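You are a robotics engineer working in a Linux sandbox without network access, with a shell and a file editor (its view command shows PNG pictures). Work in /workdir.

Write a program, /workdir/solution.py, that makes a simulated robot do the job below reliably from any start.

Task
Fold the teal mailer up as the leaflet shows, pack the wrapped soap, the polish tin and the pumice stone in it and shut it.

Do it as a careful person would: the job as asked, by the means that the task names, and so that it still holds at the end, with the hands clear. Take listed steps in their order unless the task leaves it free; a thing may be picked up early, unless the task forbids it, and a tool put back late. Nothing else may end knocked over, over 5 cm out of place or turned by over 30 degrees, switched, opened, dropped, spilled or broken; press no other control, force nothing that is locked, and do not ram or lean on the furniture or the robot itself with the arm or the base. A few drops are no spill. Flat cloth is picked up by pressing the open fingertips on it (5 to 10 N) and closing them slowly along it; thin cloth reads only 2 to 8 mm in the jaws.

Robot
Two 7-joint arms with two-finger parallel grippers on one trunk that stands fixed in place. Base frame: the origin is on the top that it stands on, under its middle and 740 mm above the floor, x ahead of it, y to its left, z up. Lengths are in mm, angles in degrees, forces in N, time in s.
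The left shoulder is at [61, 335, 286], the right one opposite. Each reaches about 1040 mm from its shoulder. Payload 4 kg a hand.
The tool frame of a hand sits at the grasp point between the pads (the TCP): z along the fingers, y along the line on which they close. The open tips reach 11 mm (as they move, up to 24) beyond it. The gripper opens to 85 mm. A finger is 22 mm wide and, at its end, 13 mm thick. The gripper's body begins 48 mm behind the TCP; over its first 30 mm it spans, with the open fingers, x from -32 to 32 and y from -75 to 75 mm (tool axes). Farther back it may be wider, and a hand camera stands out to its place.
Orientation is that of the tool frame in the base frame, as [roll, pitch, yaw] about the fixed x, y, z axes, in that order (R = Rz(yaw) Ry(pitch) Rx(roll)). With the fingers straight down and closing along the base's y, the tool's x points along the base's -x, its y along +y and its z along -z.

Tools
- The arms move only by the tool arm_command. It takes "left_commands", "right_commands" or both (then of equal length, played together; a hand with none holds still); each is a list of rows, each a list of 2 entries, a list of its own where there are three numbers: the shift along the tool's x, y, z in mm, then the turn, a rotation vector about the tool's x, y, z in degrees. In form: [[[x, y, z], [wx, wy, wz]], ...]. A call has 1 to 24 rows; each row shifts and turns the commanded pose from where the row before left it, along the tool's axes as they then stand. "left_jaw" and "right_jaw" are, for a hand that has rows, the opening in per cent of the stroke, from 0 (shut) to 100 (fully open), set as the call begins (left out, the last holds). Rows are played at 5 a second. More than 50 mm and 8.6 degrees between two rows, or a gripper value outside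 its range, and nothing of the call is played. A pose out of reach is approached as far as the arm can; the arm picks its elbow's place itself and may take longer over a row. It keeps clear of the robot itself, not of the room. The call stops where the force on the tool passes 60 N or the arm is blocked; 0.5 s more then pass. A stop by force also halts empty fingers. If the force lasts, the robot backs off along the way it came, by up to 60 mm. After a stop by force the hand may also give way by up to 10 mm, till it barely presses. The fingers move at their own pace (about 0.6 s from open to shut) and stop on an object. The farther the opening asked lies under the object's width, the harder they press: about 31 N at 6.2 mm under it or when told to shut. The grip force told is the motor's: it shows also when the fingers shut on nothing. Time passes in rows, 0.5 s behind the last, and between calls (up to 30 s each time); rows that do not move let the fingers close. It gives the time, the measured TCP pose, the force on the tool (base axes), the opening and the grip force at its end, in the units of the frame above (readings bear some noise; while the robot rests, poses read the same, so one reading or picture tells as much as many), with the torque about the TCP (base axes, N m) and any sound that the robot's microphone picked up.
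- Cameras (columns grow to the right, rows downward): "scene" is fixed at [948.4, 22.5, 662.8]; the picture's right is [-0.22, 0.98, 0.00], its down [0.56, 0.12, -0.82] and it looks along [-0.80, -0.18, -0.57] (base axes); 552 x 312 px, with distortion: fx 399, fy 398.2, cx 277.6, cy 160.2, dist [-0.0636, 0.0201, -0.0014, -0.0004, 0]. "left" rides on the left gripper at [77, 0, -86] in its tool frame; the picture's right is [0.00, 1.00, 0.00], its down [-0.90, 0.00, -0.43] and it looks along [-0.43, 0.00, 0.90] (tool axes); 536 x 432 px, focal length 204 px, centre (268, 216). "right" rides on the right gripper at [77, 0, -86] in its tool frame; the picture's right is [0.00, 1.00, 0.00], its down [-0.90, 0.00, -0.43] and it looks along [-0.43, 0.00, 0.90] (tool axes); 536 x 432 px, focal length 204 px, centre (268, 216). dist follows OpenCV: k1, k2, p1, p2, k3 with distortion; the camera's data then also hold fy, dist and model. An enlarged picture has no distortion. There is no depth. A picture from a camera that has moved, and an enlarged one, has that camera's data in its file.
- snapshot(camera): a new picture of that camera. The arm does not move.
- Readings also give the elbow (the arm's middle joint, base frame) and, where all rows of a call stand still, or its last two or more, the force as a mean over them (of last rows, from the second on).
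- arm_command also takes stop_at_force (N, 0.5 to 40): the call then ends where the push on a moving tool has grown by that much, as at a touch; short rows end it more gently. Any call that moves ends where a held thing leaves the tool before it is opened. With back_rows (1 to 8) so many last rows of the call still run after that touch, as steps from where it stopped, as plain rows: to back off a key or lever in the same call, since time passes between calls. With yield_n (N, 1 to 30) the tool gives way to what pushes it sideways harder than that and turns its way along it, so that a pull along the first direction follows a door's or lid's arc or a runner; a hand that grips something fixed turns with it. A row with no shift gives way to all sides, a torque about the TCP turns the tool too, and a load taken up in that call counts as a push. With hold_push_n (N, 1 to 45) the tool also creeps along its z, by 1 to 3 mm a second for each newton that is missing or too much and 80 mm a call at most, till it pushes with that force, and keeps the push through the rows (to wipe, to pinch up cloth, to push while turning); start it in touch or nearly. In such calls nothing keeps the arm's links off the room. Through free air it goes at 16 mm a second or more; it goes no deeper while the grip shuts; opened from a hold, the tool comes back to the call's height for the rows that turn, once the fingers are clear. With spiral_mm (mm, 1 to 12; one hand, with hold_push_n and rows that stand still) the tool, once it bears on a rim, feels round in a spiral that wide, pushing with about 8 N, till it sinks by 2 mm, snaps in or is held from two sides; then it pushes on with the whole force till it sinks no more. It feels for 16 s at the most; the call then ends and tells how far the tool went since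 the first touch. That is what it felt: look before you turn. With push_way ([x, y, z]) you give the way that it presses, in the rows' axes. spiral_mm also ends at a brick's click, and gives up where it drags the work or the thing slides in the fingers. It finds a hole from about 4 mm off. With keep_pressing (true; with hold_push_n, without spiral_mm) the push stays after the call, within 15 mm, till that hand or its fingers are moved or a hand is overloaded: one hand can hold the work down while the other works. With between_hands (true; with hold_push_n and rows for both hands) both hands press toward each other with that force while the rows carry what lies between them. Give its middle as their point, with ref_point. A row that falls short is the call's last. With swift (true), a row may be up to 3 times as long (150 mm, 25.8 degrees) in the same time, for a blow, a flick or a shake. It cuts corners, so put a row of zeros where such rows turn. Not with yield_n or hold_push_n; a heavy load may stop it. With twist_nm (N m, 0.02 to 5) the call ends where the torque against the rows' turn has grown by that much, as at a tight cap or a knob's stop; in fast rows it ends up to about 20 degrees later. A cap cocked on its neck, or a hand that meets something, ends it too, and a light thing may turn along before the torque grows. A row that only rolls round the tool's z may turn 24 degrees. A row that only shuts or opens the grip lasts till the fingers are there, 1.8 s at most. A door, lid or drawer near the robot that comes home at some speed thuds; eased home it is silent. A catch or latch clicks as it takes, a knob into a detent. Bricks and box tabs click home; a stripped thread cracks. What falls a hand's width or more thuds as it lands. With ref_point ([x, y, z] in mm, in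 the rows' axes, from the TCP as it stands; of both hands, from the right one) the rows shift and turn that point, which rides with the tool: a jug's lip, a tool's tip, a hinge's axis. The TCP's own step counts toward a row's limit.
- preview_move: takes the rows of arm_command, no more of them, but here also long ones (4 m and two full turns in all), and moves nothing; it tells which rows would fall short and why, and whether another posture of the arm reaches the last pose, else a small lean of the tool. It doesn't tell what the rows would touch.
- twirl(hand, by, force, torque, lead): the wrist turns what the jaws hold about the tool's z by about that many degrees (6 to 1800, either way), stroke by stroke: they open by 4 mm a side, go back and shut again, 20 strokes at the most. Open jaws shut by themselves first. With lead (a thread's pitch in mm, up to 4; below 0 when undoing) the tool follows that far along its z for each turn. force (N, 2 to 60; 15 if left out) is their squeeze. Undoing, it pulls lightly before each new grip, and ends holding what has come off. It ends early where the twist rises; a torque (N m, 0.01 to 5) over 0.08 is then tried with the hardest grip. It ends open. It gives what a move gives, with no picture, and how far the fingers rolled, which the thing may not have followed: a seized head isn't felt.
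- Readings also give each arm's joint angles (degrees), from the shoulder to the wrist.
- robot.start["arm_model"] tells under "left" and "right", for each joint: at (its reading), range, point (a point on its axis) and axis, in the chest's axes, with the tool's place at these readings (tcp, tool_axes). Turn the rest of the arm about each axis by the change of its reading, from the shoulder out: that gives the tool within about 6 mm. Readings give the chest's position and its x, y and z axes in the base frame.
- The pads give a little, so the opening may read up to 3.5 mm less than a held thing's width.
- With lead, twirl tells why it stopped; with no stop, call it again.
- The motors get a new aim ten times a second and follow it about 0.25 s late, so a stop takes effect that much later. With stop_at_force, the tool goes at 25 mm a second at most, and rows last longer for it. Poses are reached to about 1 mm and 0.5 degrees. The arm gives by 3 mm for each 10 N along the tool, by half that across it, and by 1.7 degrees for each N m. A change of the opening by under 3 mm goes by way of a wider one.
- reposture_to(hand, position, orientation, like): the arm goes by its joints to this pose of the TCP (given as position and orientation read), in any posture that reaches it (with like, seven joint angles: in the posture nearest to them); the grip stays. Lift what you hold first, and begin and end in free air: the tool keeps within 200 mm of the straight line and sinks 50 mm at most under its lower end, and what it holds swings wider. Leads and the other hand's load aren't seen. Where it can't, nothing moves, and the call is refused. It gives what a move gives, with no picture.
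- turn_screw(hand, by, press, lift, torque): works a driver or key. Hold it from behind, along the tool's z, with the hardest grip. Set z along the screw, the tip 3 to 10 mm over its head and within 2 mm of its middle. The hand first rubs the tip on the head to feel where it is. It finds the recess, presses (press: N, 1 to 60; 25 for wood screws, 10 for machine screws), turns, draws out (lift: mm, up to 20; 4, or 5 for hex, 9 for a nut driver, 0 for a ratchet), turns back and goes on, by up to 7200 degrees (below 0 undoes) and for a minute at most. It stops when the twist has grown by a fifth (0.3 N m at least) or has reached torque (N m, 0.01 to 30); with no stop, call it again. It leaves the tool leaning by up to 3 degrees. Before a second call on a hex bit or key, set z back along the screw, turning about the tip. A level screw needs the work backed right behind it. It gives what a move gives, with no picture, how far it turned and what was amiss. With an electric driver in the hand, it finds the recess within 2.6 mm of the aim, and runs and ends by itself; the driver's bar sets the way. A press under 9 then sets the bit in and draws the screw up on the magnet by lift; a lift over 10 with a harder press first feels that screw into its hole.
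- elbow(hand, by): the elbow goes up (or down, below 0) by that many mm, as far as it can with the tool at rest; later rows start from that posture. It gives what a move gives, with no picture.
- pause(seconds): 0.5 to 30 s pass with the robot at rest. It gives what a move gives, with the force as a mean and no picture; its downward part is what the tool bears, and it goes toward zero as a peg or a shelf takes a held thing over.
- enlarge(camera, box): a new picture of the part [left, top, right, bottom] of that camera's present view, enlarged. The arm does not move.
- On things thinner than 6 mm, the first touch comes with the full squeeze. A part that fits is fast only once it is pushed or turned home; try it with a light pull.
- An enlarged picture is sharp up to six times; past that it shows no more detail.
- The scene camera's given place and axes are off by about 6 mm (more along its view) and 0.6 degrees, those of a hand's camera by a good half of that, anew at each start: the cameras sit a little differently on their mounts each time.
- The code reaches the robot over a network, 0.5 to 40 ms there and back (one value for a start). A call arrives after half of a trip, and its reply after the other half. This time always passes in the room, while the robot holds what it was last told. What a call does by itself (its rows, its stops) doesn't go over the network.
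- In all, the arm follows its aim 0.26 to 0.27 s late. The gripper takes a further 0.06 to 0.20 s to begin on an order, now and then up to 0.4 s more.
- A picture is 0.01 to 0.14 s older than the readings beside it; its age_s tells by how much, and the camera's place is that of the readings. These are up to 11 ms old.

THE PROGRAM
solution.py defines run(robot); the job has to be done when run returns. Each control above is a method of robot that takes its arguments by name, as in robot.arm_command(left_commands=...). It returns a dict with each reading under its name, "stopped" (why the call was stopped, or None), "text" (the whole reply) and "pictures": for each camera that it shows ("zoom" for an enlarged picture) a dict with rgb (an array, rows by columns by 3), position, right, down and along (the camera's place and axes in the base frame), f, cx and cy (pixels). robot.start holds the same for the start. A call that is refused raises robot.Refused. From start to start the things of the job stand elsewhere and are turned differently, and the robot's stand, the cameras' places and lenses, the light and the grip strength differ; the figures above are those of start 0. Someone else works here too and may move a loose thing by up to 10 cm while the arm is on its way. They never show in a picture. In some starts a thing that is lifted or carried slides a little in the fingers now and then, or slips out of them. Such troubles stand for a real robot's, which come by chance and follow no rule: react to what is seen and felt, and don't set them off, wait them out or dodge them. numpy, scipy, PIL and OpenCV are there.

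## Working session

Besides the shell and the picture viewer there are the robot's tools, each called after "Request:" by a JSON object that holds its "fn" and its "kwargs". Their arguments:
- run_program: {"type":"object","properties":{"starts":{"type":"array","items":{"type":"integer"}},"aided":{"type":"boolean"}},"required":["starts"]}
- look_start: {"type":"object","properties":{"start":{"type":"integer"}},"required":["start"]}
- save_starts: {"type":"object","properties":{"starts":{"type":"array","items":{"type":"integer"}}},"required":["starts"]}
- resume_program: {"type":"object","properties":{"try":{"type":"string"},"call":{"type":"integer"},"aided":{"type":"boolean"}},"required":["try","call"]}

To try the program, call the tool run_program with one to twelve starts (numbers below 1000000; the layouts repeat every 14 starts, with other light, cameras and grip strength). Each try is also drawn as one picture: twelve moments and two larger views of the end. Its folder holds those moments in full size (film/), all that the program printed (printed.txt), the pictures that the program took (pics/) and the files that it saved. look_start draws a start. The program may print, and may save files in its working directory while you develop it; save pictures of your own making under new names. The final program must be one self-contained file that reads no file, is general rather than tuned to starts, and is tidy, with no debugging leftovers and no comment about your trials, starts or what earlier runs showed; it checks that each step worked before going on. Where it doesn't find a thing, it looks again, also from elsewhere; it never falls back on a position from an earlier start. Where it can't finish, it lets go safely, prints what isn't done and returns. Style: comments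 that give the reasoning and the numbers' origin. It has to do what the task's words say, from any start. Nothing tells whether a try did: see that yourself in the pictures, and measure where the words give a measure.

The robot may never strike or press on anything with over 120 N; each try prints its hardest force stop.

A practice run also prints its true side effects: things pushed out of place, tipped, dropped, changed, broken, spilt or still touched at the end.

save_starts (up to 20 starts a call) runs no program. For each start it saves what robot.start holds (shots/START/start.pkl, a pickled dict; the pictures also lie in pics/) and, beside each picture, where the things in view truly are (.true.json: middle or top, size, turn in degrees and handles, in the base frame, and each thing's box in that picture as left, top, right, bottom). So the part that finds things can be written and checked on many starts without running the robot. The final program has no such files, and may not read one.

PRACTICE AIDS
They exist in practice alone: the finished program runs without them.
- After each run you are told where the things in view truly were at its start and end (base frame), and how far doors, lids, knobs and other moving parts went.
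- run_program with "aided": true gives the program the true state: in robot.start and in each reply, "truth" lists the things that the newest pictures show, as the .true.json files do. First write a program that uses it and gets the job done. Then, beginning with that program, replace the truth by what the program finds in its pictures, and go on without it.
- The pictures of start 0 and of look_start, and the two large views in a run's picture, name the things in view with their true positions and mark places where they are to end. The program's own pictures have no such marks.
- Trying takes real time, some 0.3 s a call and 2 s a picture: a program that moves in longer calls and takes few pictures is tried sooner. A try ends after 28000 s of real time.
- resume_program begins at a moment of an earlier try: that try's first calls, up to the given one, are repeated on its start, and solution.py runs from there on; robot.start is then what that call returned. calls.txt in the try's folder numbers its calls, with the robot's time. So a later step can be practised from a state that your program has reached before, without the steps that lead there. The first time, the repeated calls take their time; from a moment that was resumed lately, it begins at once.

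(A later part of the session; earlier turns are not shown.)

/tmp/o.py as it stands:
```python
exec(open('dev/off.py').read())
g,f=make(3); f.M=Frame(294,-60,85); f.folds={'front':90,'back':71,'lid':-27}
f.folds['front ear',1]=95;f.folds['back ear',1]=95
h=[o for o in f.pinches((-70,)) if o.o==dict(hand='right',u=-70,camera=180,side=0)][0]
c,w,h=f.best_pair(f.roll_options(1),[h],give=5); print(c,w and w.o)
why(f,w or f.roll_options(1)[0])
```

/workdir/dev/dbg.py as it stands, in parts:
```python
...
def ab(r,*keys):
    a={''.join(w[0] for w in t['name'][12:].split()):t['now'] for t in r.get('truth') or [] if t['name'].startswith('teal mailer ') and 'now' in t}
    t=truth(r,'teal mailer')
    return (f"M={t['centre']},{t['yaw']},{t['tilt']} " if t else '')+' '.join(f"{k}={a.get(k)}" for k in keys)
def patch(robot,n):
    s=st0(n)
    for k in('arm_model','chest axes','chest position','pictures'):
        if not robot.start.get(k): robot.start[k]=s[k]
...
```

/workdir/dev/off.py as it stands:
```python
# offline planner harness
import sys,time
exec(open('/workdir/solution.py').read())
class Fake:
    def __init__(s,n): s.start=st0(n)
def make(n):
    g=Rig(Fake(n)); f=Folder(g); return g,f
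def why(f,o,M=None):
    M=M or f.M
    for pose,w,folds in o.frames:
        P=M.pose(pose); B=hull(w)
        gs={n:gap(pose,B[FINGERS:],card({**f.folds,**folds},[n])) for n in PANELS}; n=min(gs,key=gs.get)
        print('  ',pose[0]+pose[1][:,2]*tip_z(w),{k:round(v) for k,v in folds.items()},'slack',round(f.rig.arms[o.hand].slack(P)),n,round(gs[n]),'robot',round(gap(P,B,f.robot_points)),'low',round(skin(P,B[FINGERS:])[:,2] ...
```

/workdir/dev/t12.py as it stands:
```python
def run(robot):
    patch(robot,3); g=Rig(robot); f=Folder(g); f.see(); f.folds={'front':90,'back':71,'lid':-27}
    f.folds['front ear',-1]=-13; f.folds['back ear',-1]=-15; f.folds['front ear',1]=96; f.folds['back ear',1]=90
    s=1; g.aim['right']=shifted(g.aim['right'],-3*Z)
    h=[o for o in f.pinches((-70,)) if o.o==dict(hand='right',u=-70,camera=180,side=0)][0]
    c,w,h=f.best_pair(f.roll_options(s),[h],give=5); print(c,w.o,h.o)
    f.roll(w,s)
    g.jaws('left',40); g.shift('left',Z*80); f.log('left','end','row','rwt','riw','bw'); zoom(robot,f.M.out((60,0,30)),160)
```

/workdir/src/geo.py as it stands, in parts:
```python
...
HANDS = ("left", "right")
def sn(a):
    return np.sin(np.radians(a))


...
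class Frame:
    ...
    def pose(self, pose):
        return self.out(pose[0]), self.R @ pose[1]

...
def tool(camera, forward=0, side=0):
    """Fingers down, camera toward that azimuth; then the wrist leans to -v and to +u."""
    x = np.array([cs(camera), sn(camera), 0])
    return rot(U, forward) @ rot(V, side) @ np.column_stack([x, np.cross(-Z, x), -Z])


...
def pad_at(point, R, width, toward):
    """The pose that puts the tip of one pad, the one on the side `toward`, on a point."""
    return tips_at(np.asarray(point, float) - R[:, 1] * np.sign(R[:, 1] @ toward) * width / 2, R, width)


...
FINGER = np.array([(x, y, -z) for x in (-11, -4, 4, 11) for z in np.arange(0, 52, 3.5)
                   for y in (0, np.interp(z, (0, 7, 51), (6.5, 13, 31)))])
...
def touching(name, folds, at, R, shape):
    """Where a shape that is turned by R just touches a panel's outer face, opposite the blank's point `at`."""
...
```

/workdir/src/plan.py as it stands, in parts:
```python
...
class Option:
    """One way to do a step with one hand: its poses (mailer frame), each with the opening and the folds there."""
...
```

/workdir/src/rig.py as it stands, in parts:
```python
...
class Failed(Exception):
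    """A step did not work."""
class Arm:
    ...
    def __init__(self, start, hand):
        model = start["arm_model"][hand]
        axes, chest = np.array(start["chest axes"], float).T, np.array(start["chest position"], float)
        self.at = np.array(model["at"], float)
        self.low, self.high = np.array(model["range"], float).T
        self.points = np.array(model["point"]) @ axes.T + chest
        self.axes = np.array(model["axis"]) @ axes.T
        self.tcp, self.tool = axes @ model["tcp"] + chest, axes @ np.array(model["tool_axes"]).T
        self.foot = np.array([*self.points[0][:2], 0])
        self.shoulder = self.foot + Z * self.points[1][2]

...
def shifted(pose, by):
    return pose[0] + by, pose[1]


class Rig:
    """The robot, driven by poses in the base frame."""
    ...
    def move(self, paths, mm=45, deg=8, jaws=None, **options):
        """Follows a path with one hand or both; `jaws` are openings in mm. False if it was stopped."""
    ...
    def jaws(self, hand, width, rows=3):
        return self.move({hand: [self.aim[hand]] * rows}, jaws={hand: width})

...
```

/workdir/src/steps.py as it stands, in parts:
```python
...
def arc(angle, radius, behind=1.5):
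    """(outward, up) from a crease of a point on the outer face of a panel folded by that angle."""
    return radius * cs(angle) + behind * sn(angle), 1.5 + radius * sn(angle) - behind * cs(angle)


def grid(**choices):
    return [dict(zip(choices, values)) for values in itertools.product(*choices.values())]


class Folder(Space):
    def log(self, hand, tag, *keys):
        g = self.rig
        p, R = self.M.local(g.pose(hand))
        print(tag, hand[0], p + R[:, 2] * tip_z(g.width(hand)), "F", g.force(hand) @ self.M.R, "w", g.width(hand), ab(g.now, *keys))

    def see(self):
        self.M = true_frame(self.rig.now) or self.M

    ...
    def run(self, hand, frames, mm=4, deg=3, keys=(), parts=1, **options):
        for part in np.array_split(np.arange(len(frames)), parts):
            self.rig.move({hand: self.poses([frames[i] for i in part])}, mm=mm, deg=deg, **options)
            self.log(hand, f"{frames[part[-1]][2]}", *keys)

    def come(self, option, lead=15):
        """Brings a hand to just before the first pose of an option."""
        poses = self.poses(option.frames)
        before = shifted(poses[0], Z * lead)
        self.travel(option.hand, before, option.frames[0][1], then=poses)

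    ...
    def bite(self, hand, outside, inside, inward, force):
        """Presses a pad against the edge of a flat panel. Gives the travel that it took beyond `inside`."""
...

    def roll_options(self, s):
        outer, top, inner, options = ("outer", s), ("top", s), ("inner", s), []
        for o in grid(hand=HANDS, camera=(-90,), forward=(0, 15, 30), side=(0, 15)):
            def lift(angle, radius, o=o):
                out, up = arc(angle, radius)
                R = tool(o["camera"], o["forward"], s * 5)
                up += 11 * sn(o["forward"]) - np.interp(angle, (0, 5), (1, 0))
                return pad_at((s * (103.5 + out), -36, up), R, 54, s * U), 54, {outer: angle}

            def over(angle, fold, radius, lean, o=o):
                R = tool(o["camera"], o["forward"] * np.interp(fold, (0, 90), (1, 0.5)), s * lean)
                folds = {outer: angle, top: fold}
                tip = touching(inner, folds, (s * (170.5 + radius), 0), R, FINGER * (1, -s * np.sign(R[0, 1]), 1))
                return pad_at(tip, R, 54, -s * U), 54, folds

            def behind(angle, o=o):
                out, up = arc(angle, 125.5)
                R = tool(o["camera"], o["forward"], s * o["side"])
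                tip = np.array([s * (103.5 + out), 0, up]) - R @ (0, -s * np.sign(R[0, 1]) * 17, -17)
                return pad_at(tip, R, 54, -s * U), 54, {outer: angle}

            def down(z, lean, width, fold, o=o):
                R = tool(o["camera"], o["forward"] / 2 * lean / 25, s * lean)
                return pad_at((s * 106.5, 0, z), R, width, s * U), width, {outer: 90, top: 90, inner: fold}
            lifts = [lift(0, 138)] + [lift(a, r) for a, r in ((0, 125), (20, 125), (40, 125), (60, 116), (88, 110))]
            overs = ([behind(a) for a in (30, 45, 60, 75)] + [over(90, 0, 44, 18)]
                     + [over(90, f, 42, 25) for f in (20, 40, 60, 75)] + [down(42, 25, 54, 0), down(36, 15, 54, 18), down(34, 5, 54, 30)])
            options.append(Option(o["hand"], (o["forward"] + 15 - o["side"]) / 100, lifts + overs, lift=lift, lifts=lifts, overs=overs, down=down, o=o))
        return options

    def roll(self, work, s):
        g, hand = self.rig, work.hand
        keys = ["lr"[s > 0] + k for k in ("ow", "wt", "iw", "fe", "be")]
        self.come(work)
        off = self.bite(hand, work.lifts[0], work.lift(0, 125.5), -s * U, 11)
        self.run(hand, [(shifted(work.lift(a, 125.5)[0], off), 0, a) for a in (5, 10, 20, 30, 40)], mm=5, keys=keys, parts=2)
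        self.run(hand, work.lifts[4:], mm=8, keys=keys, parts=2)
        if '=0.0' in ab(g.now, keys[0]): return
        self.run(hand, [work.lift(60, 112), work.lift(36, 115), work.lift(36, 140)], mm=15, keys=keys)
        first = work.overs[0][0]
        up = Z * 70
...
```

Request:
{"fn": "resume_program", "kwargs": {"try": "runs/035_start3", "call": 110, "aided": true}}

```text
start 3: the program ran to its end; ended at 271 s after 28 calls; force stops 0; side effects: set box front is still touched; picture: runs/036_start3/film.png
truly, at the start (base frame, mm): teal mailer middle [266.0, -64.0, 2.0], turned 79.0 degrees; wrapped soap middle [292.0, 239.0, 9.0], turned -12.0 degrees; teal mailer inside top [263.0, -63.0, 3.0], turned 79.0 degrees; polish tin middle [206.0, 323.0, 9.0], turned -16.0 degrees; pumice stone middle [157.0, 201.0, 9.0], turned 19.0 degrees; teal mailer right front ear middle [375.0, 42.0, 2.0], turned to -0.0 degrees (shut 90.0, open 0.0); teal mailer front wall middle [352.0, -81.0, 2.0], turned to -0.0 degrees (shut 90.0, open 0.0); teal mailer right outer wall middle [292.0, 67.0, 2.0], turned to 0.0 degrees (shut 90.0, open 0.0); teal mailer right wall top middle [299.0, 100.0, 2.0], turned to 0.0 degrees (shut 90.0, open 0.0); teal mailer right inner wall middle [306.0, 133.0, 2.0], turned to 0.0 degrees (shut 90.0, open 0.0); teal mailer right back ear middle [207.0, 75.0, 2.0], turned to 0.0 degrees (shut 90.0, open 0.0); teal mailer back wall middle [181.0, -47.0, 2.0], turned to -0.0 degrees (shut 90.0, open 0.0); teal mailer left front ear middle [326.0, -203.0, 2.0], turned to -0.0 degrees (shut 90.0, open 0.0); terminal cap middle [295.0, 395.0, 13.0], turned 90.0 degrees; teal mailer left outer wall middle [240.0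, -196.0, 2.0], turned to -0.0 degrees (shut 90.0, open 0.0); terminal cap middle [295.0, 450.0, 13.0], turned 90.0 degrees
truly, at the end (base frame, mm): teal mailer middle [294.0, -58.0, 2.0], turned 85.0 degrees; wrapped soap middle [292.0, 239.0, 9.0], turned -12.0 degrees; teal mailer inside top [290.0, -57.0, 3.0], turned 85.0 degrees; polish tin middle [206.0, 323.0, 9.0], turned -16.0 degrees; pumice stone middle [157.0, 201.0, 9.0], turned 19.0 degrees; teal mailer left front ear middle [344.0, -187.0, 31.0], turned to -12.6 degrees (shut 90.0, open 0.0); teal mailer front wall middle [350.0, -63.0, 32.0], turned to 89.9 degrees (shut 90.0, open 0.0); teal mailer left outer wall middle [281.0, -191.0, 2.0], turned to 0.1 degrees (shut 90.0, open 0.0); teal mailer right back ear middle [261.0, 47.0, 37.0], turned to 87.0 degrees (shut 90.0, open 0.0); teal mailer right front ear middle [334.0, 40.0, 31.0], turned to 86.9 degrees (shut 90.0, open 0.0); teal mailer left wall top middle [278.0, -225.0, 2.0], turned to 0.3 degrees (shut 90.0, open 0.0); teal mailer right lid wing middle [190.0, 67.0, 98.0], turned to 1.2 degrees (shut 90.0, open 0.0); teal mailer right outer wall middle [306.0, 76.0, 2.0], turned to 0.7 degrees (shut 90.0, open 0.0); teal mailer left back ear middle [211.0, -175.0, 27.0], turned to -13.7 degrees (shut 90.0, open 0.0); teal mailer back wall middle [228.0, -52.0, 31.0], turned to 71.9 degrees (shut 90.0, open 0.0); teal mailer right wall top middle [309.0, 109.0, 2.0], turned to -0.0 degrees (shut 90.0, open 0.0)
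truly, parts that move: teal mailer right front ear turns from 90 (shut) to 0 (open) degrees: -0 at the start, -0 to 164.4 on the way, 86.9 at the end; teal mailer front wall turns from 90 (shut) to 0 (open) degrees: -0 at the start, -0 to 89.9 on the way, 89.9 at the end; teal mailer right outer wall turns from 90 (shut) to 0 (open) degrees: 0 at the start, 0 to 8.1 on the way, 0.7 at the end; teal mailer right wall top turns from 90 (shut) to 0 (open) degrees: 0 at the start, 0 to 11.5 on the way, -0 at the end; teal mailer right inner wall turns from 90 (shut) to 0 (open) degrees: 0 at the start, 0 to 11 on the way, 0.1 at the end; teal mailer right back ear turns from 90 (shut) to 0 (open) degrees: 0 at the start, 0 to 90.1 on the way, 87 at the end; teal mailer back wall turns from 90 (shut) to 0 (open) degrees: -0 at the start, -0 to 71.9 on the way, 71.9 at the end; teal mailer left front ear turns from 90 (shut) to 0 (open) degrees: -0 at the start, -12.6 to -0 on the way, -12.6 at the end
fe=96.1 rbe=90.0
{('outer', 1): 60} l [135.  -35.6 104.2] F [-0.2  0.3  0.2] w 54.0 M=[294.0, -58.0, 2.0],85.0,0 row=0.8 rwt=-0.0 riw=0.2 rfe=96.1 rbe=90.0
{('outer', 1): 88} l [ 81.4 -35.  112.9] F [ 0.1 -0.3  0.2] w 54.0 M=[294.0, -58.0, 2.0],85.0,0 row=0.8 rwt=None riw=None rfe=96.1 rbe=90.0
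{('outer', 1): 36} l [191.1 -35.3  85.7] F [-0.2  0.2 -0.2] w 54.0 M=[294.0, -58.0, 2.0],85.0,0 row=0.8 rwt=-0.0 riw=0.2 rfe=96.1 rbe=90.0
behind l [251.    1.2  34.4] F [-0.9  0.4 -0.2] w 54.0 M=[294.0, -58.0, 2.0],85.0,0 row=0.8 rwt=-0.0 riw=0.2 rfe=None rbe=90.0
{('outer', 1): 60} l [205.4  -0.5  82.2] F [ 0.9 -0.1 -0.2] w 54.0 M=[294.0, -58.0, 2.0],85.0,0 row=0.8 rwt=-0.0 riw=0.2 rfe=96.1 rbe=90.0
{('outer', 1): 90, ('top', 1): 0} l [141.7   0.5 106. ] F [ 0.5 -0.2  0.2] w 54.0 M=[294.0, -58.0, 2.0],85.0,0 row=0.8 rwt=-0.0 riw=0.1 rfe=96.1 rbe=90.0
{('outer', 1): 90, ('top', 1): 40} l [99.6  0.4 90.3] F [-0.4 -0.1 -0.1] w 54.0 M=[294.0, -58.0, 2.0],85.0,0 row=0.8 rwt=-0.0 riw=0.1 rfe=96.1 rbe=90.0
{('outer', 1): 90, ('top', 1): 75} l [81.3  0.8 64.8] F [-0.1 -0.1 -0.3] w 54.0 M=[294.0, -58.0, 2.0],85.0,0 row=0.8 rwt=-0.0 riw=0.1 rfe=96.1 rbe=90.0
{('outer', 1): 90, ('top', 1): 90, ('inner', 1): 18} l [80.1 -0.2 44. ] F [ 0.2 -0.1 -0.5] w 54.0 M=[294.0, -58.0, 2.0],85.0,0 row=0.8 rwt=-0.0 riw=0.1 rfe=96.1 rbe=90.0
{('outer', 1): 90, ('top', 1): 90, ('inner', 1): 30} l [79.1  0.4 36.4] F [ 0.6 -0.2  0.5] w 54.0 M=[294.0, -58.0, 2.0],85.0,0 row=0.8 rwt=-0.0 riw=0.1 rfe=96.1 rbe=90.0
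{('outer', 1): 90, ('top', 1): 90, ('inner', 1): 0} l [86.9  0.6 35.6] F [-1.6  0.3  0.1] w 54.0 M=[294.0, -58.0, 2.0],85.0,0 row=0.8 rwt=-0.0 riw=0.1 rfe=96.1 rbe=90.0
jaws 40 l [86.8  0.7 33.2] F [-0.6 -0.2  0.4] w 39.9 M=[294.0, -58.0, 2.0],85.0,0 row=0.8 rwt=-0.0 riw=0.1 rfe=96.1 rbe=90.0
{('outer', 1): 90, ('top', 1): 90, ('inner', 1): 0} l [94.4  1.5 30.7] F [-0.1 -0.  -0.1] w 39.9 M=[294.0, -58.0, 2.0],85.0,0 row=0.8 rwt=-0.0 riw=0.1 rfe=96.1 rbe=90.0
jaws 26 l [94.2  0.6 29.6] F [0.7 0.6 0. ] w 26.3 M=[294.0, -58.0, 2.0],85.0,0 row=0.8 rwt=-0.0 riw=0.1 rfe=96.1 rbe=90.0
{('outer', 1): 90, ('top', 1): 90, ('inner', 1): 0} l [103.    0.7  30.2] F [-0.7  0.5 -0.5] w 26.3 M=[294.0, -58.0, 2.0],85.0,0 row=0.8 rwt=-0.0 riw=0.1 rfe=96.1 rbe=90.0
jaws 9 l [102.7   0.8  29.8] F [-0.9  0.1 -0.6] w 3.2 M=[294.0, -58.0, 2.0],85.0,0 row=0.8 rwt=-0.0 riw=0.1 rfe=86.8 rbe=87.0
[]
end l [101.9  -0.4 111.2] F [ 0.8 -0.9 -0.4] w 40.2 M=[294.0, -58.0, 2.0],85.0,0 row=0.7 rwt=-0.0 riw=None bw=71.9
```

```bash
cd /workdir; head -9 runs/036_start3/printed.txt | cut -c1-220; sed -n '110,122p' runs/036_start3/calls.txt
```

```text
0.13050310671742257 {'hand': 'left', 'camera': -90, 'forward': 0, 'side': 15} {'hand': 'right', 'u': -70, 'camera': 180, 'side': 0}
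bite -2.0 7.5 l [205.7 -35.    2.9] F [2.3 0.6 3.1] w 54.9 M=[294.0, -58.0, 2.0],85.0,0 
bite 1.0 3.7 l [204.1 -35.    2.5] F [ 6.  -0.1  3.6] w 55.8 M=[294.0, -59.0, 2.0],85.0,0 
bite 2.9 1.9 l [203.4 -34.7   2.5] F [7.8 1.2 2.4] w 55.8 M=[293.0, -59.0, 2.0],85.0,0 
bite 3.8 0.5 l [203.2 -34.7   2.4] F [9.3 1.8 4.3] w 55.8 M=[293.0, -59.0, 2.0],85.0,0 
20 l [193.1 -34.   44.9] F [4.4 0.9 0.9] w 55.2 M=[293.0, -60.0, 2.0],85.0,0 row=8.1 rwt=11.5 riw=11.0 rfe=96.1 rbe=90.0
40 l [169.4 -35.2  83.7] F [-0.6 -0.8  0. ] w 54.0 M=[294.0, -58.0, 2.0],85.0,0 row=0.8 rwt=-0.0 riw=0.2 rfe=96.1 rbe=90.0
{('outer', 1): 60} l [135.  -35.6 104.2] F [-0.2  0.3  0.2] w 54.0 M=[294.0, -58.0, 2.0],85.0,0 row=0.8 rwt=-0.0 riw=0.2 rfe=96.1 rbe=90.0
{('outer', 1): 88} l [ 81.4 -35.  112.9] F [ 0.1 -0.3  0.2] w 54.0 M=[294.0, -58.0, 2.0],85.0,0 row=0.8 rwt=None riw=None rfe=96.1 rbe=90.0
110 228.5 s arm_command
111 229.4 s preview_move
112 230.5 s arm_command
113 232.1 s arm_command
114 233.6 s arm_command
115 234.8 s arm_command
116 235.9 s arm_command
117 237.0 s arm_command
118 239.8 s arm_command
119 242.3 s arm_command
120 243.9 s arm_command
121 245.8 s arm_command
122 248.4 s arm_command
```

```bash
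cd /workdir; python3 - <<'EOF'
s=open('src/steps.py').read()
s=s[:s.index("    def roll_options")]+'''    def roll_options(self, s):
        outer, top, inner, options = ("outer", s), ("top", s), ("inner", s), []
        for o in grid(hand=HANDS, camera=(-90,), forward=(0, 15, 30), side=(0, 15)):
            def outer_pad(crease, angle, radius, folds, o=o):
                out, up = arc(angle, radius)
                R = tool(o["camera"], o["forward"], s * 5)
                up += 11 * sn(o["forward"]) - np.interp(angle, (0, 5), (1, 0))
                return pad_at((s * (crease + out), np.interp(angle, (45, 100), (-36, -20)), up), R, 54, s * U), 54, folds

            def curl(angle, radius=62, outer_pad=outer_pad):
                return outer_pad(167, angle, radius, {inner: angle})

            def lift(angle, radius=None, outer_pad=outer_pad):
                return outer_pad(103.5, angle + 23, radius or np.interp(angle, (0, 90), (108, 101)), {outer: angle, top: 45})

            def over(angle, fold, radius, lean, o=o):
                R = tool(o["camera"], o["forward"] * np.interp(fold, (40, 90), (1, 0.5)), s * lean)
                folds = {outer: angle, top: fold}
                tip = touching(inner, folds, (s * (170.5 + radius), 0), R, FINGER * (1, -s * np.sign(R[0, 1]), 1))
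                return pad_at(tip, R, 54, -s * U), 54, folds

            def down(z, lean, width, fold, o=o):
                R = tool(o["camera"], o["forward"] / 2 * lean / 25, s * lean)
                return pad_at((s * 106.5, 0, z), R, width, s * U), width, {outer: 90, top: 90, inner: fold}
            lifts = [curl(0, 75), curl(0), curl(40)] + [lift(a) for a in range(0, 91, 15)]
            overs = ([over(a, f, 44, o["side"]) for a, f in ((35, 22), (50, 30), (70, 35))] + [over(90, 40, 42, 20)]
                     + [over(90, f, 42, 25) for f in (60, 75)] + [down(42, 25, 54, 0), down(36, 15, 54, 18), down(34, 5, 54, 30)])
            options.append(Option(o["hand"], (o["forward"] + 15 - o["side"]) / 100, lifts + overs, curl=curl, lift=lift, lifts=lifts, overs=overs, down=down, o=o))
        return options

    def roll(self, work, s):
        g, hand = self.rig, work.hand
        keys = ["lr"[s > 0] + k for k in ("ow", "wt", "iw", "fe", "be")]
        self.come(work)
        off = self.bite(hand, work.lifts[0], work.curl(0), -s * U, 9)
        self.run(hand, [(shifted(work.curl(a)[0], off), 0, a) for a in (10, 20, 30, 40)], mm=4, keys=keys, parts=2)
        self.run(hand, work.lifts[3:], mm=7, keys=keys, parts=4)
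        if float(ab(g.now, keys[0]).split('=')[-1]) < 60: raise Failed('no lift')
        self.run(hand, [work.lift(65), work.lift(40), work.lift(25)], mm=15, keys=keys)
        first = work.overs[0][0]
        g.move({hand: [shifted(g.aim[hand], Z * 45), self.M.pose(shifted(first, Z * 60)), self.M.pose(first)]}, mm=25)
        self.log(hand, "behind", *keys)
        self.run(hand, work.overs[1:], mm=7, deg=4, keys=keys, parts=6)
        for z, width in ((33, 40), (29, 26), (29, 9)):
            self.run(hand, [work.down(z, 0, width, 0)], keys=keys)
            g.jaws(hand, width if width > 10 else 0, 2)
            self.log(hand, f"jaws {width}", *keys)
        print([l for l in g.heard.split("\\n") if "click" in l.lower() or "sound" in l.lower()])
'''
s=s.replace("""self.log(hand, f"{frames[part[-1]][2]}", *keys)""","""tag = frames[part[-1]][2]
            self.log(hand, str([round(a) for a in tag.values()] if isinstance(tag, dict) else tag), *keys)""")
open('src/steps.py','w').write(s)
EOF
./mk dev/t12.py; python3 /tmp/o.py
```

```text
built
inf None
   [215.1 -36.    1.4] {('inner', 1): 0} slack 73 ('inner', 1) 43 robot 50 low 40
   [202.1 -36.    1.4] {('inner', 1): 0} slack 78 front 33 robot 50 low 40
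   [188.6 -36.   42.6] {('inner', 1): 40} slack 91 ('inner', 1) 45 robot 50 low 81
   [176.6 -36.   44.7] {('outer', 1): 0, ('top', 1): 45} slack 97 ('inner', 1) 38 robot 50 low 83
   [161.7 -36.   68.4] {('outer', 1): 15, ('top', 1): 45} slack 111 ('inner', 1) 36 robot 50 low 107
   [141.4 -33.7  87.3] {('outer', 1): 30, ('top', 1): 45} slack 125 ('inner', 1) 34 robot 50 low 126
   [117.1 -29.3 100.2] {('outer', 1): 45, ('top', 1): 45} slack 132 ('inner', 1) 32 robot 50 low 139
   [ 90.7 -24.9 106.2] {('outer', 1): 60, ('top', 1): 45} slack 128 ('inner', 1) 31 robot 50 low 145
   [ 63.9 -20.6 105.2] {('outer', 1): 75, ('top', 1): 45} slack 125 ('inner', 1) 31 robot 50 low 144
   [ 38.5 -20.   97.4] {('outer', 1): 90, ('top', 1): 45} slack 122 ('inner', 1) 32 robot 50 low 136
   [239.4   0.   57.9] {('outer', 1): 35, ('top', 1): 22} slack 56 ('inner', 1) 11 robot 50 low 102
   [199.4   0.   93.8] {('outer', 1): 50, ('top', 1): 30} slack 87 ('inner', 1) 26 robot 50 low 138
   [150.4   0.  110.4] {('outer', 1): 70, ('top', 1): 35} slack 120 ('inner', 1) 33 robot 50 low 154
   [101.3   0.   93. ] {('outer', 1): 90, ('top', 1): 40} slack 72 ('inner', 1) 40 robot 50 low 114
   [87.   0.  76.6] {('outer', 1): 90, ('top', 1): 60} slack 57 ('inner', 1) 45 robot 50 low 92
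   [81.5  0.  64.6] {('outer', 1): 90, ('top', 1): 75} slack 57 ('outer', 1) 37 robot 50 low 80
   [82.  -0.  53.4] {('outer', 1): 90, ('top', 1): 90, ('inner', 1): 0} slack 54 ('outer', 1) 27 robot 50 low 69
   [80.4 -0.  43. ] {('outer', 1): 90, ('top', 1): 90, ('inner', 1): 18} slack 85 ('outer', 1) 20 robot 50 low 70
   [79.6 -0.  36.4] {('outer', 1): 90, ('top', 1): 90, ('inner', 1): 30} slack 123 ('outer', 1) 16 robot 50 low 75
```

Request:
{"fn": "resume_program", "kwargs": {"try": "runs/035_start3", "call": 110, "aided": true}}

```text
start 3: the program crashed; ended at 228 s after 0 calls; force stops 0; side effects: set box front is still touched; picture: runs/037_start3/film.png
truly, at the start (base frame, mm): teal mailer middle [266.0, -64.0, 2.0], turned 79.0 degrees; wrapped soap middle [292.0, 239.0, 9.0], turned -12.0 degrees; teal mailer inside top [263.0, -63.0, 3.0], turned 79.0 degrees; polish tin middle [206.0, 323.0, 9.0], turned -16.0 degrees; pumice stone middle [157.0, 201.0, 9.0], turned 19.0 degrees; teal mailer right front ear middle [375.0, 42.0, 2.0], turned to -0.0 degrees (shut 90.0, open 0.0); teal mailer front wall middle [352.0, -81.0, 2.0], turned to -0.0 degrees (shut 90.0, open 0.0); teal mailer right outer wall middle [292.0, 67.0, 2.0], turned to 0.0 degrees (shut 90.0, open 0.0); teal mailer right wall top middle [299.0, 100.0, 2.0], turned to 0.0 degrees (shut 90.0, open 0.0); teal mailer right inner wall middle [306.0, 133.0, 2.0], turned to 0.0 degrees (shut 90.0, open 0.0); teal mailer right back ear middle [207.0, 75.0, 2.0], turned to 0.0 degrees (shut 90.0, open 0.0); teal mailer back wall middle [181.0, -47.0, 2.0], turned to -0.0 degrees (shut 90.0, open 0.0); teal mailer left front ear middle [326.0, -203.0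, 2.0], turned to -0.0 degrees (shut 90.0, open 0.0); terminal cap middle [295.0, 395.0, 13.0], turned 90.0 degrees; teal mailer left outer wall middle [240.0, -196.0, 2.0], turned to -0.0 degrees (shut 90.0, open 0.0); terminal cap middle [295.0, 450.0, 13.0], turned 90.0 degrees
truly, at the end (base frame, mm): teal mailer middle [294.0, -58.0, 2.0], turned 85.0 degrees; wrapped soap middle [292.0, 239.0, 9.0], turned -12.0 degrees; teal mailer inside top [290.0, -57.0, 3.0], turned 85.0 degrees; polish tin middle [206.0, 323.0, 9.0], turned -16.0 degrees; pumice stone middle [157.0, 201.0, 9.0], turned 19.0 degrees; teal mailer left front ear middle [344.0, -187.0, 31.0], turned to -12.6 degrees (shut 90.0, open 0.0); teal mailer right front ear middle [334.0, 36.0, 31.0], turned to 96.1 degrees (shut 90.0, open 0.0); teal mailer front wall middle [350.0, -63.0, 32.0], turned to 89.8 degrees (shut 90.0, open 0.0); teal mailer right back ear middle [261.0, 46.0, 37.0], turned to 90.1 degrees (shut 90.0, open 0.0); teal mailer left outer wall middle [281.0, -191.0, 2.0], turned to 0.1 degrees (shut 90.0, open 0.0); teal mailer right outer wall middle [306.0, 76.0, 2.0], turned to 0.0 degrees (shut 90.0, open 0.0); teal mailer right wall top middle [309.0, 110.0, 2.0], turned to -0.0 degrees (shut 90.0, open 0.0); teal mailer left wall top middle [278.0, -225.0, 2.0], turned to 0.3 degrees (shut 90.0, open 0.0); teal mailer right inner wall middle [313.0, 143.0, 2.0], turned to -0.0 degrees (shut 90.0, open 0.0); teal mailer right lid wing middle [190.0, 67.0, 99.0], turned to 1.3 degrees (shut 90.0, open 0.0); teal mailer left back ear middle [211.0, -175.0, 27.0], turned to -13.8 degrees (shut 90.0, open 0.0)
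truly, parts that move: teal mailer right front ear turns from 90 (shut) to 0 (open) degrees: -0 at the start, -0 to 96.1 on the way, 96.1 at the end; teal mailer front wall turns from 90 (shut) to 0 (open) degrees: -0 at the start, -0 to 89.8 on the way, 89.8 at the end; teal mailer right outer wall turns from 90 (shut) to 0 (open) degrees: 0 at the start, 0 to 0 on the way, 0 at the end; teal mailer right wall top turns from 90 (shut) to 0 (open) degrees: 0 at the start, 0 to 0 on the way, -0 at the end; teal mailer right inner wall turns from 90 (shut) to 0 (open) degrees: 0 at the start, 0 to 0 on the way, -0 at the end; teal mailer right back ear turns from 90 (shut) to 0 (open) degrees: 0 at the start, 0 to 90.1 on the way, 90.1 at the end; teal mailer back wall turns from 90 (shut) to 0 (open) degrees: -0 at the start, -0 to -0 on the way, -0 at the end; teal mailer left front ear turns from 90 (shut) to 0 (open) degrees: -0 at the start, -12.6 to -0 on the way, -12.6 at the end
Traceback (most recent call last):
  File "solution.py", line 837, in run
    c,w,h=f.best_pair(f.roll_options(s),[h],give=5); print(c,w.o,h.o)
                                                             ^^^
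AttributeError: 'NoneType' object has no attribute 'o'
```

```bash
cd /workdir; cut -c1-200 runs/037_start3/printed.txt | head -14
```

```text
Traceback (most recent call last):
  File "solution.py", line 837, in run
    c,w,h=f.best_pair(f.roll_options(s),[h],give=5); print(c,w.o,h.o)
                                                             ^^^
AttributeError: 'NoneType' object has no attribute 'o'
```

```bash
cd /workdir; sed -i 's/for a in range(0, 91, 15)\]/for a in range(0, 76, 15)]/; s/\[work.lift(65), work.lift(40)/[work.lift(55), work.lift(35)/; s/work.lift(25)\]/work.lift(18)]/; s/((35, 22), (50, 30)/((28, 22), (50, 30)/' src/steps.py; ./mk dev/t12.py; python3 /tmp/o.py | head -1
```

```text
built
0.8177218823709868 {'hand': 'left', 'camera': -90, 'forward': 0, 'side': 15}
```

Request:
{"fn": "resume_program", "kwargs": {"try": "runs/035_start3", "call": 110, "aided": true}}

```text
start 3: the program crashed; ended at 248 s after 13 calls; force stops 0; side effects: set box front is still touched; picture: runs/038_start3/film.png
truly, at the start (base frame, mm): teal mailer middle [266.0, -64.0, 2.0], turned 79.0 degrees; wrapped soap middle [292.0, 239.0, 9.0], turned -12.0 degrees; teal mailer inside top [263.0, -63.0, 3.0], turned 79.0 degrees; polish tin middle [206.0, 323.0, 9.0], turned -16.0 degrees; pumice stone middle [157.0, 201.0, 9.0], turned 19.0 degrees; teal mailer right front ear middle [375.0, 42.0, 2.0], turned to -0.0 degrees (shut 90.0, open 0.0); teal mailer front wall middle [352.0, -81.0, 2.0], turned to -0.0 degrees (shut 90.0, open 0.0); teal mailer right outer wall middle [292.0, 67.0, 2.0], turned to 0.0 degrees (shut 90.0, open 0.0); teal mailer right wall top middle [299.0, 100.0, 2.0], turned to 0.0 degrees (shut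 90.0, open 0.0); teal mailer right inner wall middle [306.0, 133.0, 2.0], turned to 0.0 degrees (shut 90.0, open 0.0); teal mailer right back ear middle [207.0, 75.0, 2.0], turned to 0.0 degrees (shut 90.0, open 0.0); teal mailer back wall middle [181.0, -47.0, 2.0], turned to -0.0 degrees (shut 90.0, open 0.0); teal mailer left front ear middle [326.0, -203.0, 2.0], turned to -0.0 degrees (shut 90.0, open 0.0); terminal cap middle [295.0, 395.0, 13.0], turned 90.0 degrees; teal mailer left outer wall middle [240.0, -196.0, 2.0], turned to -0.0 degrees (shut 90.0, open 0.0); terminal cap middle [295.0, 450.0, 13.0], turned 90.0 degrees
truly, at the end (base frame, mm): teal mailer middle [294.0, -58.0, 2.0], turned 85.0 degrees; wrapped soap middle [292.0, 239.0, 9.0], turned -12.0 degrees; teal mailer inside top [290.0, -58.0, 3.0], turned 85.0 degrees; polish tin middle [206.0, 323.0, 9.0], turned -16.0 degrees; pumice stone middle [157.0, 201.0, 9.0], turned 19.0 degrees; teal mailer left front ear middle [344.0, -187.0, 31.0], turned to -12.6 degrees (shut 90.0, open 0.0); teal mailer front wall middle [350.0, -63.0, 32.0], turned to 89.9 degrees (shut 90.0, open 0.0); teal mailer left outer wall middle [282.0, -191.0, 2.0], turned to 0.1 degrees (shut 90.0, open 0.0); teal mailer right front ear middle [334.0, 36.0, 31.0], turned to 96.1 degrees (shut 90.0, open 0.0); teal mailer right back ear middle [261.0, 45.0, 37.0], turned to 90.0 degrees (shut 90.0, open 0.0); teal mailer left wall top middle [279.0, -225.0, 2.0], turned to 0.3 degrees (shut 90.0, open 0.0); teal mailer left back ear middle [212.0, -175.0, 27.0], turned to -13.7 degrees (shut 90.0, open 0.0); teal mailer right outer wall middle [306.0, 75.0, 2.0], turned to 0.0 degrees (shut 90.0, open 0.0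); teal mailer back wall middle [228.0, -52.0, 31.0], turned to 71.9 degrees (shut 90.0, open 0.0); teal mailer left inner wall middle [275.0, -258.0, 2.0], turned to 0.1 degrees (shut 90.0, open 0.0); teal mailer lid middle [179.0, -47.0, 98.0], turned to -28.0 degrees (shut 90.0, open 0.0)
truly, parts that move: teal mailer right front ear turns from 90 (shut) to 0 (open) degrees: -0 at the start, -0 to 96.1 on the way, 96.1 at the end; teal mailer front wall turns from 90 (shut) to 0 (open) degrees: -0 at the start, -0 to 89.9 on the way, 89.9 at the end; teal mailer right outer wall turns from 90 (shut) to 0 (open) degrees: 0 at the start, 0 to 0.3 on the way, 0 at the end; teal mailer right wall top turns from 90 (shut) to 0 (open) degrees: 0 at the start, 0 to 16.9 on the way, 1.6 at the end; teal mailer right inner wall turns from 90 (shut) to 0 (open) degrees: 0 at the start, 0 to 22.4 on the way, 17.4 at the end; teal mailer right back ear turns from 90 (shut) to 0 (open) degrees: 0 at the start, 0 to 90.1 on the way, 90 at the end; teal mailer back wall turns from 90 (shut) to 0 (open) degrees: -0 at the start, -0 to 71.9 on the way, 71.9 at the end; teal mailer left front ear turns from 90 (shut) to 0 (open) degrees: -0 at the start, -12.6 to -0 on the way, -12.6 at the end
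0.8242260732738536 {'hand': 'left', 'camera': -90, 'forward': 0, 'side': 15} {'hand': 'right', 'u': -70, 'camera': 180, 'side': 0}
bite -2.0 6.3 l [205.5 -35.4   2.7] F [2.7 0.9 3. ] w 54.9 M=[294.0, -58.0, 2.0],85.0,0 
bite 1.0 3.7 l [204.4 -35.3   2.8] F [5.4 0.4 2.9] w 55.7 M=[294.0, -58.0, 2.0],85.0,0 
bite 2.8 1.6 l [203.6 -34.8   2.6] F [7.4 0.  1.7] w 55.7 M=[294.0, -59.0, 2.0],85.0,0 
bite 3.7 1.2 l [203.4 -34.9   2.5] F [7.8 1.1 4.7] w 55.8 M=[294.0, -59.0, 2.0],85.0,0 
20 l [198.7 -34.2  24. ] F [6.8 0.1 1.5] w 55.7 M=[293.0, -60.0, 2.0],85.0,0 row=0.3 rwt=9.2 riw=9.3 rfe=96.1 rbe=90.0
40 l [188.  -34.8  43.7] F [5.  0.6 2.5] w 55.7 M=[293.0, -60.0, 2.0],85.0,0 row=-0.0 rwt=16.9 riw=22.4 rfe=96.1 rbe=90.0
[15, 45] l [160.8 -35.4  69.1] F [-0.6  0.3 -0.5] w 54.1 M=[294.0, -59.0, 2.0],85.0,0 row=0.0 rwt=1.6 riw=17.4 rfe=96.1 rbe=90.0
[45, 45] l [117.  -28.4  99.7] F [ 0.4  0.6 -0.1] w 54.1 M=[294.0, -58.0, 2.0],85.0,0 row=0.0 rwt=1.6 riw=17.4 rfe=96.1 rbe=90.0
[60, 45] l [ 90.5 -23.8 105.7] F [ 0.4 -0.7 -0.2] w 54.1 M=[294.0, -58.0, 2.0],85.0,0 row=0.0 rwt=1.6 riw=None rfe=96.1 rbe=90.0
[75, 45] l [ 63.4 -20.1 105.1] F [-0.8  0.3 -0.4] w 54.1 M=[294.0, -58.0, 2.0],85.0,0 row=0.0 rwt=None riw=None rfe=96.1 rbe=90.0
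Traceback (most recent call last):
  File "solution.py", line 838, in run
    f.roll(w,s)
    ~~~~~~^^^^^
  File "solution.py", line 821, in roll
    if float(ab(g.now, keys[0]).split('=')[-1]) < 60: raise Failed('no lift')
                                                      ^^^^^^^^^^^^^^^^^^^^^^^
<run_path>.Failed: no lift
```

```bash
cd /workdir; cut -c1-200 runs/038_start3/printed.txt | head -14
```

```text
0.8242260732738536 {'hand': 'left', 'camera': -90, 'forward': 0, 'side': 15} {'hand': 'right', 'u': -70, 'camera': 180, 'side': 0}
bite -2.0 6.3 l [205.5 -35.4   2.7] F [2.7 0.9 3. ] w 54.9 M=[294.0, -58.0, 2.0],85.0,0 
bite 1.0 3.7 l [204.4 -35.3   2.8] F [5.4 0.4 2.9] w 55.7 M=[294.0, -58.0, 2.0],85.0,0 
bite 2.8 1.6 l [203.6 -34.8   2.6] F [7.4 0.  1.7] w 55.7 M=[294.0, -59.0, 2.0],85.0,0 
bite 3.7 1.2 l [203.4 -34.9   2.5] F [7.8 1.1 4.7] w 55.8 M=[294.0, -59.0, 2.0],85.0,0 
20 l [198.7 -34.2  24. ] F [6.8 0.1 1.5] w 55.7 M=[293.0, -60.0, 2.0],85.0,0 row=0.3 rwt=9.2 riw=9.3 rfe=96.1 rbe=90.0
40 l [188.  -34.8  43.7] F [5.  0.6 2.5] w 55.7 M=[293.0, -60.0, 2.0],85.0,0 row=-0.0 rwt=16.9 riw=22.4 rfe=96.1 rbe=90.0
[15, 45] l [160.8 -35.4  69.1] F [-0.6  0.3 -0.5] w 54.1 M=[294.0, -59.0, 2.0],85.0,0 row=0.0 rwt=1.6 riw=17.4 rfe=96.1 rbe=90.0
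[45, 45] l [117.  -28.4  99.7] F [ 0.4  0.6 -0.1] w 54.1 M=[294.0, -58.0, 2.0],85.0,0 row=0.0 rwt=1.6 riw=17.4 rfe=96.1 rbe=90.0
[60, 45] l [ 90.5 -23.8 105.7] F [ 0.4 -0.7 -0.2] w 54.1 M=[294.0, -58.0, 2.0],85.0,0 row=0.0 rwt=1.6 riw=None rfe=96.1 rbe=90.0
[75, 45] l [ 63.4 -20.1 105.1] F [-0.8  0.3 -0.4] w 54.1 M=[294.0, -58.0, 2.0],85.0,0 row=0.0 rwt=None riw=None rfe=96.1 rbe=90.0
Traceback (most recent call last):
```

```bash
cd /workdir; python3 - <<'EOF'
s=open('src/steps.py').read()
s=s.replace("angle + 23, radius or np.interp(angle, (0, 90), (108, 101))","18 + 1.1 * angle, radius or np.interp(angle, (0, 35), (104, 98))")
s=s.replace("np.interp(angle, (45, 100), (-36, -20))","np.interp(angle, (55, 100), (-36, -20))")
s=s.replace("""        self.run(hand, [(shifted(work.curl(a)[0], off), 0, a) for a in (10, 20, 30, 40)], mm=4, keys=keys, parts=2)
""","""        self.run(hand, [(shifted(work.curl(a)[0], off), 0, a) for a in (10, 20, 30, 40, 50)], mm=4, keys=keys, parts=1)
        self.run(hand, [work.curl(40, 72), work.curl(6, 72)], mm=12, keys=keys)
        self.run(hand, [work.curl(a, r) for a, r in ((6, 56), (17, 53), (30, 51))], mm=5, keys=keys)
""")
open('src/steps.py','w').write(s)
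EOF
./mk dev/t12.py; python3 /tmp/o.py | head -1
```

```text
built
0.9678866458504081 {'hand': 'left', 'camera': -90, 'forward': 0, 'side': 15}
```

Request:
{"fn": "resume_program", "kwargs": {"try": "runs/035_start3", "call": 110, "aided": true}}

```text
start 3: the program ran to its end; ended at 280 s after 31 calls; force stops 0; side effects: set box front is still touched; picture: runs/039_start3/film.png
truly, at the start (base frame, mm): teal mailer middle [266.0, -64.0, 2.0], turned 79.0 degrees; wrapped soap middle [292.0, 239.0, 9.0], turned -12.0 degrees; teal mailer inside top [263.0, -63.0, 3.0], turned 79.0 degrees; polish tin middle [206.0, 323.0, 9.0], turned -16.0 degrees; pumice stone middle [157.0, 201.0, 9.0], turned 19.0 degrees; teal mailer right front ear middle [375.0, 42.0, 2.0], turned to -0.0 degrees (shut 90.0, open 0.0); teal mailer front wall middle [352.0, -81.0, 2.0], turned to -0.0 degrees (shut 90.0, open 0.0); teal mailer right outer wall middle [292.0, 67.0, 2.0], turned to 0.0 degrees (shut 90.0, open 0.0); teal mailer right wall top middle [299.0, 100.0, 2.0], turned to 0.0 degrees (shut 90.0, open 0.0); teal mailer right inner wall middle [306.0, 133.0, 2.0], turned to 0.0 degrees (shut 90.0, open 0.0); teal mailer right back ear middle [207.0, 75.0, 2.0], turned to 0.0 degrees (shut 90.0, open 0.0); teal mailer back wall middle [181.0, -47.0, 2.0], turned to -0.0 degrees (shut 90.0, open 0.0); teal mailer left front ear middle [326.0, -203.0, 2.0], turned to -0.0 degrees (shut 90.0, open 0.0); terminal cap middle [295.0, 395.0, 13.0], turned 90.0 degrees; teal mailer left outer wall middle [240.0, -196.0, 2.0], turned to -0.0 degrees (shut 90.0, open 0.0); terminal cap middle [295.0, 450.0, 13.0], turned 90.0 degrees
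truly, at the end (base frame, mm): teal mailer middle [293.0, -57.0, 2.0], turned 85.0 degrees; wrapped soap middle [292.0, 239.0, 9.0], turned -12.0 degrees; teal mailer inside top [289.0, -57.0, 3.0], turned 85.0 degrees; polish tin middle [206.0, 323.0, 9.0], turned -16.0 degrees; pumice stone middle [157.0, 201.0, 9.0], turned 19.0 degrees; teal mailer left front ear middle [344.0, -187.0, 31.0], turned to -12.6 degrees (shut 90.0, open 0.0); teal mailer right inner wall middle [305.0, 68.0, 78.0], turned to 66.9 degrees (shut 90.0, open 0.0); teal mailer front wall middle [350.0, -63.0, 32.0], turned to 89.8 degrees (shut 90.0, open 0.0); teal mailer right wall top middle [307.0, 86.0, 52.0], turned to 12.1 degrees (shut 90.0, open 0.0); teal mailer left outer wall middle [281.0, -191.0, 2.0], turned to 0.1 degrees (shut 90.0, open 0.0); teal mailer right back ear middle [262.0, 47.0, 37.0], turned to 86.9 degrees (shut 90.0, open 0.0); teal mailer right front ear middle [334.0, 37.0, 31.0], turned to 96.0 degrees (shut 90.0, open 0.0); teal mailer right outer wall middle [305.0, 65.0, 25.0], turned to 50.6 degrees (shut 90.0, open 0.0); teal mailer left wall top middle [278.0, -224.0, 2.0], turned to 0.3 degrees (shut 90.0, open 0.0); teal mailer left back ear middle [212.0, -174.0, 28.0], turned to -13.7 degrees (shut 90.0, open 0.0); teal mailer back wall middle [229.0, -51.0, 31.0], turned to 73.6 degrees (shut 90.0, open 0.0)
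truly, parts that move: teal mailer right front ear turns from 90 (shut) to 0 (open) degrees: -0 at the start, -0 to 96.1 on the way, 96 at the end; teal mailer front wall turns from 90 (shut) to 0 (open) degrees: -0 at the start, -0 to 89.9 on the way, 89.8 at the end; teal mailer right outer wall turns from 90 (shut) to 0 (open) degrees: 0 at the start, 0 to 90.6 on the way, 50.6 at the end; teal mailer right wall top turns from 90 (shut) to 0 (open) degrees: 0 at the start, 0 to 27.5 on the way, 12.1 at the end; teal mailer right inner wall turns from 90 (shut) to 0 (open) degrees: 0 at the start, 0 to 118.8 on the way, 66.9 at the end; teal mailer right back ear turns from 90 (shut) to 0 (open) degrees: 0 at the start, 0 to 92 on the way, 86.9 at the end; teal mailer back wall turns from 90 (shut) to 0 (open) degrees: -0 at the start, -0 to 73.6 on the way, 73.6 at the end; teal mailer left front ear turns from 90 (shut) to 0 (open) degrees: -0 at the start, -12.6 to -0 on the way, -12.6 at the end
0 row=-0.0 rwt=10.2 riw=29.4 rfe=96.1 rbe=90.0
[15, 45] l [160.5 -35.   59.8] F [ 1.2 -0.1  0.8] w 54.6 M=[293.0, -60.0, 2.0],85.0,0 row=13.0 rwt=15.8 riw=41.0 rfe=96.1 rbe=90.0
[45, 45] l [115.4 -31.4  94.3] F [ 1.2 -0.4  1.8] w 54.6 M=[293.0, -60.0, 2.0],85.0,0 row=44.0 rwt=15.3 riw=40.5 rfe=96.1 rbe=90.0
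[60, 45] l [ 88.6 -24.9 101.3] F [0.5 0.3 0.9] w 54.6 M=[293.0, -60.0, 2.0],85.0,0 row=63.0 rwt=13.6 riw=37.0 rfe=96.1 rbe=90.0
[75, 45] l [ 59.8 -19.9 100.6] F [0.9 0.6 1.5] w 54.6 M=[293.0, -59.0, 2.0],85.0,0 row=82.7 rwt=11.7 riw=33.3 rfe=96.1 rbe=90.0
[18, 45] l [157.3 -34.8  65. ] F [0.9 0.2 0. ] w 53.9 M=[294.0, -58.0, 2.0],85.0,0 row=38.0 rwt=4.5 riw=20.0 rfe=96.1 rbe=90.0
behind l [238.8   0.7  43. ] F [ 0.7  0.6 -0.7] w 53.9 M=[294.0, -58.0, 2.0],85.0,0 row=37.9 rwt=4.5 riw=20.0 rfe=None rbe=90.0
[70, 35] l [145.8   0.4 103.3] F [-0.3 -1.  -0.4] w 53.9 M=[294.0, -58.0, 2.0],85.0,0 row=74.5 rwt=6.8 riw=23.9 rfe=96.0 rbe=90.0
[90, 60] l [87.5  0.2 77.9] F [1.3 0.2 1.6] w 53.9 M=[293.0, -58.0, 2.0],85.0,0 row=90.6 rwt=17.9 riw=45.4 rfe=96.0 rbe=91.8
[90, 75] l [81.9  0.8 66. ] F [ 1.3 -0.6  1.6] w 54.4 M=[293.0, -59.0, 2.0],85.0,0 row=90.6 rwt=19.3 riw=60.2 rfe=96.0 rbe=92.0
[90, 90, 0] l [82.8  0.8 54.4] F [-1.2 -0.4  2.1] w 54.4 M=[293.0, -58.0, 2.0],85.0,0 row=89.5 rwt=19.3 riw=76.1 rfe=96.0 rbe=90.2
[90, 90, 18] l [81.2  1.6 43.4] F [0.7 0.7 1.2] w 54.4 M=[293.0, -58.0, 2.0],85.0,0 row=90.5 rwt=17.5 riw=95.0 rfe=96.0 rbe=91.7
[90, 90, 30] l [79.5  1.5 37. ] F [ 0.5 -1.2  1. ] w 54.4 M=[293.0, -58.0, 2.0],85.0,0 row=89.7 rwt=15.7 riw=106.5 rfe=96.0 rbe=90.3
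[90, 90, 0] l [84.8  0.7 36.8] F [-2.5  0.5  1.7] w 54.8 M=[294.0, -57.0, 2.0],85.0,0 row=88.5 rwt=14.2 riw=112.4 rfe=96.0 rbe=88.9
jaws 40 l [86.5  0.3 34.2] F [-1.7 -2.   1. ] w 41.0 M=[294.0, -56.0, 2.0],85.0,0 row=89.8 rwt=15.0 riw=118.8 rfe=96.0 rbe=89.5
[90, 90, 0] l [89.5 -0.3 32.3] F [-7.2 -1.   1.5] w 41.3 M=[294.0, -55.0, 2.0],84.0,0 row=89.8 rwt=18.0 riw=118.5 rfe=96.0 rbe=89.4
jaws 26 l [90.6 -0.5 32.1] F [-4.8 -0.6  3.4] w 35.6 M=[294.0, -54.0, 2.0],84.0,0 row=89.7 rwt=22.9 riw=117.3 rfe=96.0 rbe=89.4
[90, 90, 0] l [94.7 -1.2 32.1] F [-12.1  -0.1   1.9] w 33.6 M=[295.0, -52.0, 2.0],84.0,0 row=89.6 rwt=26.6 riw=115.4 rfe=96.0 rbe=89.3
jaws 9 l [95.1 -1.2 32. ] F [-11.7   0.1   1.7] w 33.2 M=[295.0, -52.0, 2.0],84.0,0 row=89.5 rwt=27.5 riw=115.0 rfe=96.0 rbe=89.3
[]
end l [ 99.8  -0.7 111.8] F [-0.8 -1.   0.1] w 40.3 M=[293.0, -57.0, 2.0],85.0,0 row=50.6 rwt=12.1 riw=66.9 bw=None
```

```bash
cd /workdir; cut -c1-200 runs/039_start3/printed.txt | sed -n '5,14p'
```

```text
bite 3.6 1.1 l [203.4 -34.8   2.5] F [7.9 1.  4.3] w 55.8 M=[294.0, -59.0, 2.0],85.0,0 
50 l [179.7 -34.2  51.6] F [5.7 0.9 4.4] w 55.7 M=[293.0, -60.0, 2.0],85.0,0 row=-0.0 rwt=15.2 riw=35.0 rfe=96.1 rbe=90.0
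[6] l [212.5 -36.3  11. ] F [-0.7 -0.8  0.3] w 54.1 M=[294.0, -58.0, 2.0],85.0,0 row=0.0 rwt=0.7 riw=12.1 rfe=96.1 rbe=90.0
[30] l [187.4 -34.2  29.4] F [ 4.2 -0.2  2.7] w 55.5 M=[293.0, -61.0, 2.0],85.0,0 row=-0.0 rwt=10.2 riw=29.4 rfe=96.1 rbe=90.0
[15, 45] l [160.5 -35.   59.8] F [ 1.2 -0.1  0.8] w 54.6 M=[293.0, -60.0, 2.0],85.0,0 row=13.0 rwt=15.8 riw=41.0 rfe=96.1 rbe=90.0
[45, 45] l [115.4 -31.4  94.3] F [ 1.2 -0.4  1.8] w 54.6 M=[293.0, -60.0, 2.0],85.0,0 row=44.0 rwt=15.3 riw=40.5 rfe=96.1 rbe=90.0
[60, 45] l [ 88.6 -24.9 101.3] F [0.5 0.3 0.9] w 54.6 M=[293.0, -60.0, 2.0],85.0,0 row=63.0 rwt=13.6 riw=37.0 rfe=96.1 rbe=90.0
[75, 45] l [ 59.8 -19.9 100.6] F [0.9 0.6 1.5] w 54.6 M=[293.0, -59.0, 2.0],85.0,0 row=82.7 rwt=11.7 riw=33.3 rfe=96.1 rbe=90.0
[18, 45] l [157.3 -34.8  65. ] F [0.9 0.2 0. ] w 53.9 M=[294.0, -58.0, 2.0],85.0,0 row=38.0 rwt=4.5 riw=20.0 rfe=96.1 rbe=90.0
behind l [238.8   0.7  43. ] F [ 0.7  0.6 -0.7] w 53.9 M=[294.0, -58.0, 2.0],85.0,0 row=37.9 rwt=4.5 riw=20.0 rfe=None rbe=90.0
```

```bash
cd /workdir; tail -12 runs/039_start3/calls.txt; cat > dev/t13.py <<'EOF'
def zoomh(robot,cam,P,mm):
    p=robot.snapshot(camera=cam)['pictures'][cam]; d=np.array(P)-p['position']; z=d@p['along']; x=p['cx']+p['f']*(d@p['right'])/z; y=p['cy']+p['f']*(d@p['down'])/z
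    w=mm*p['f']/z; H,W=p['rgb'].shape[:2]; h=w*H/W
    print(cam,x,y,w)
    return robot.enlarge(camera=cam,box=[int(max(0,x-w)),int(max(0,y-h)),int(min(W,x+w)),int(min(H,y+h))])
def run(robot):
    patch(robot,3); g=Rig(robot); f=Folder(g); f.see()
    zoomh(robot,'scene',f.M.out((95,0,45)),90)
    zoomh(robot,'left',f.M.out((95,10,45)),80)
    zoomh(robot,'right',f.M.out((95,20,45)),80)
EOF
./mk dev/t13.py
```

```text
130 266.9 s arm_command
131 268.1 s arm_command
132 269.2 s arm_command
133 270.1 s arm_command
134 271.5 s arm_command
135 272.4 s arm_command
136 273.6 s arm_command
137 275.2 s arm_command
138 276.2 s arm_command
139 278.8 s arm_command
140 279.8 s arm_command
141 279.8 s enlarge
built
```

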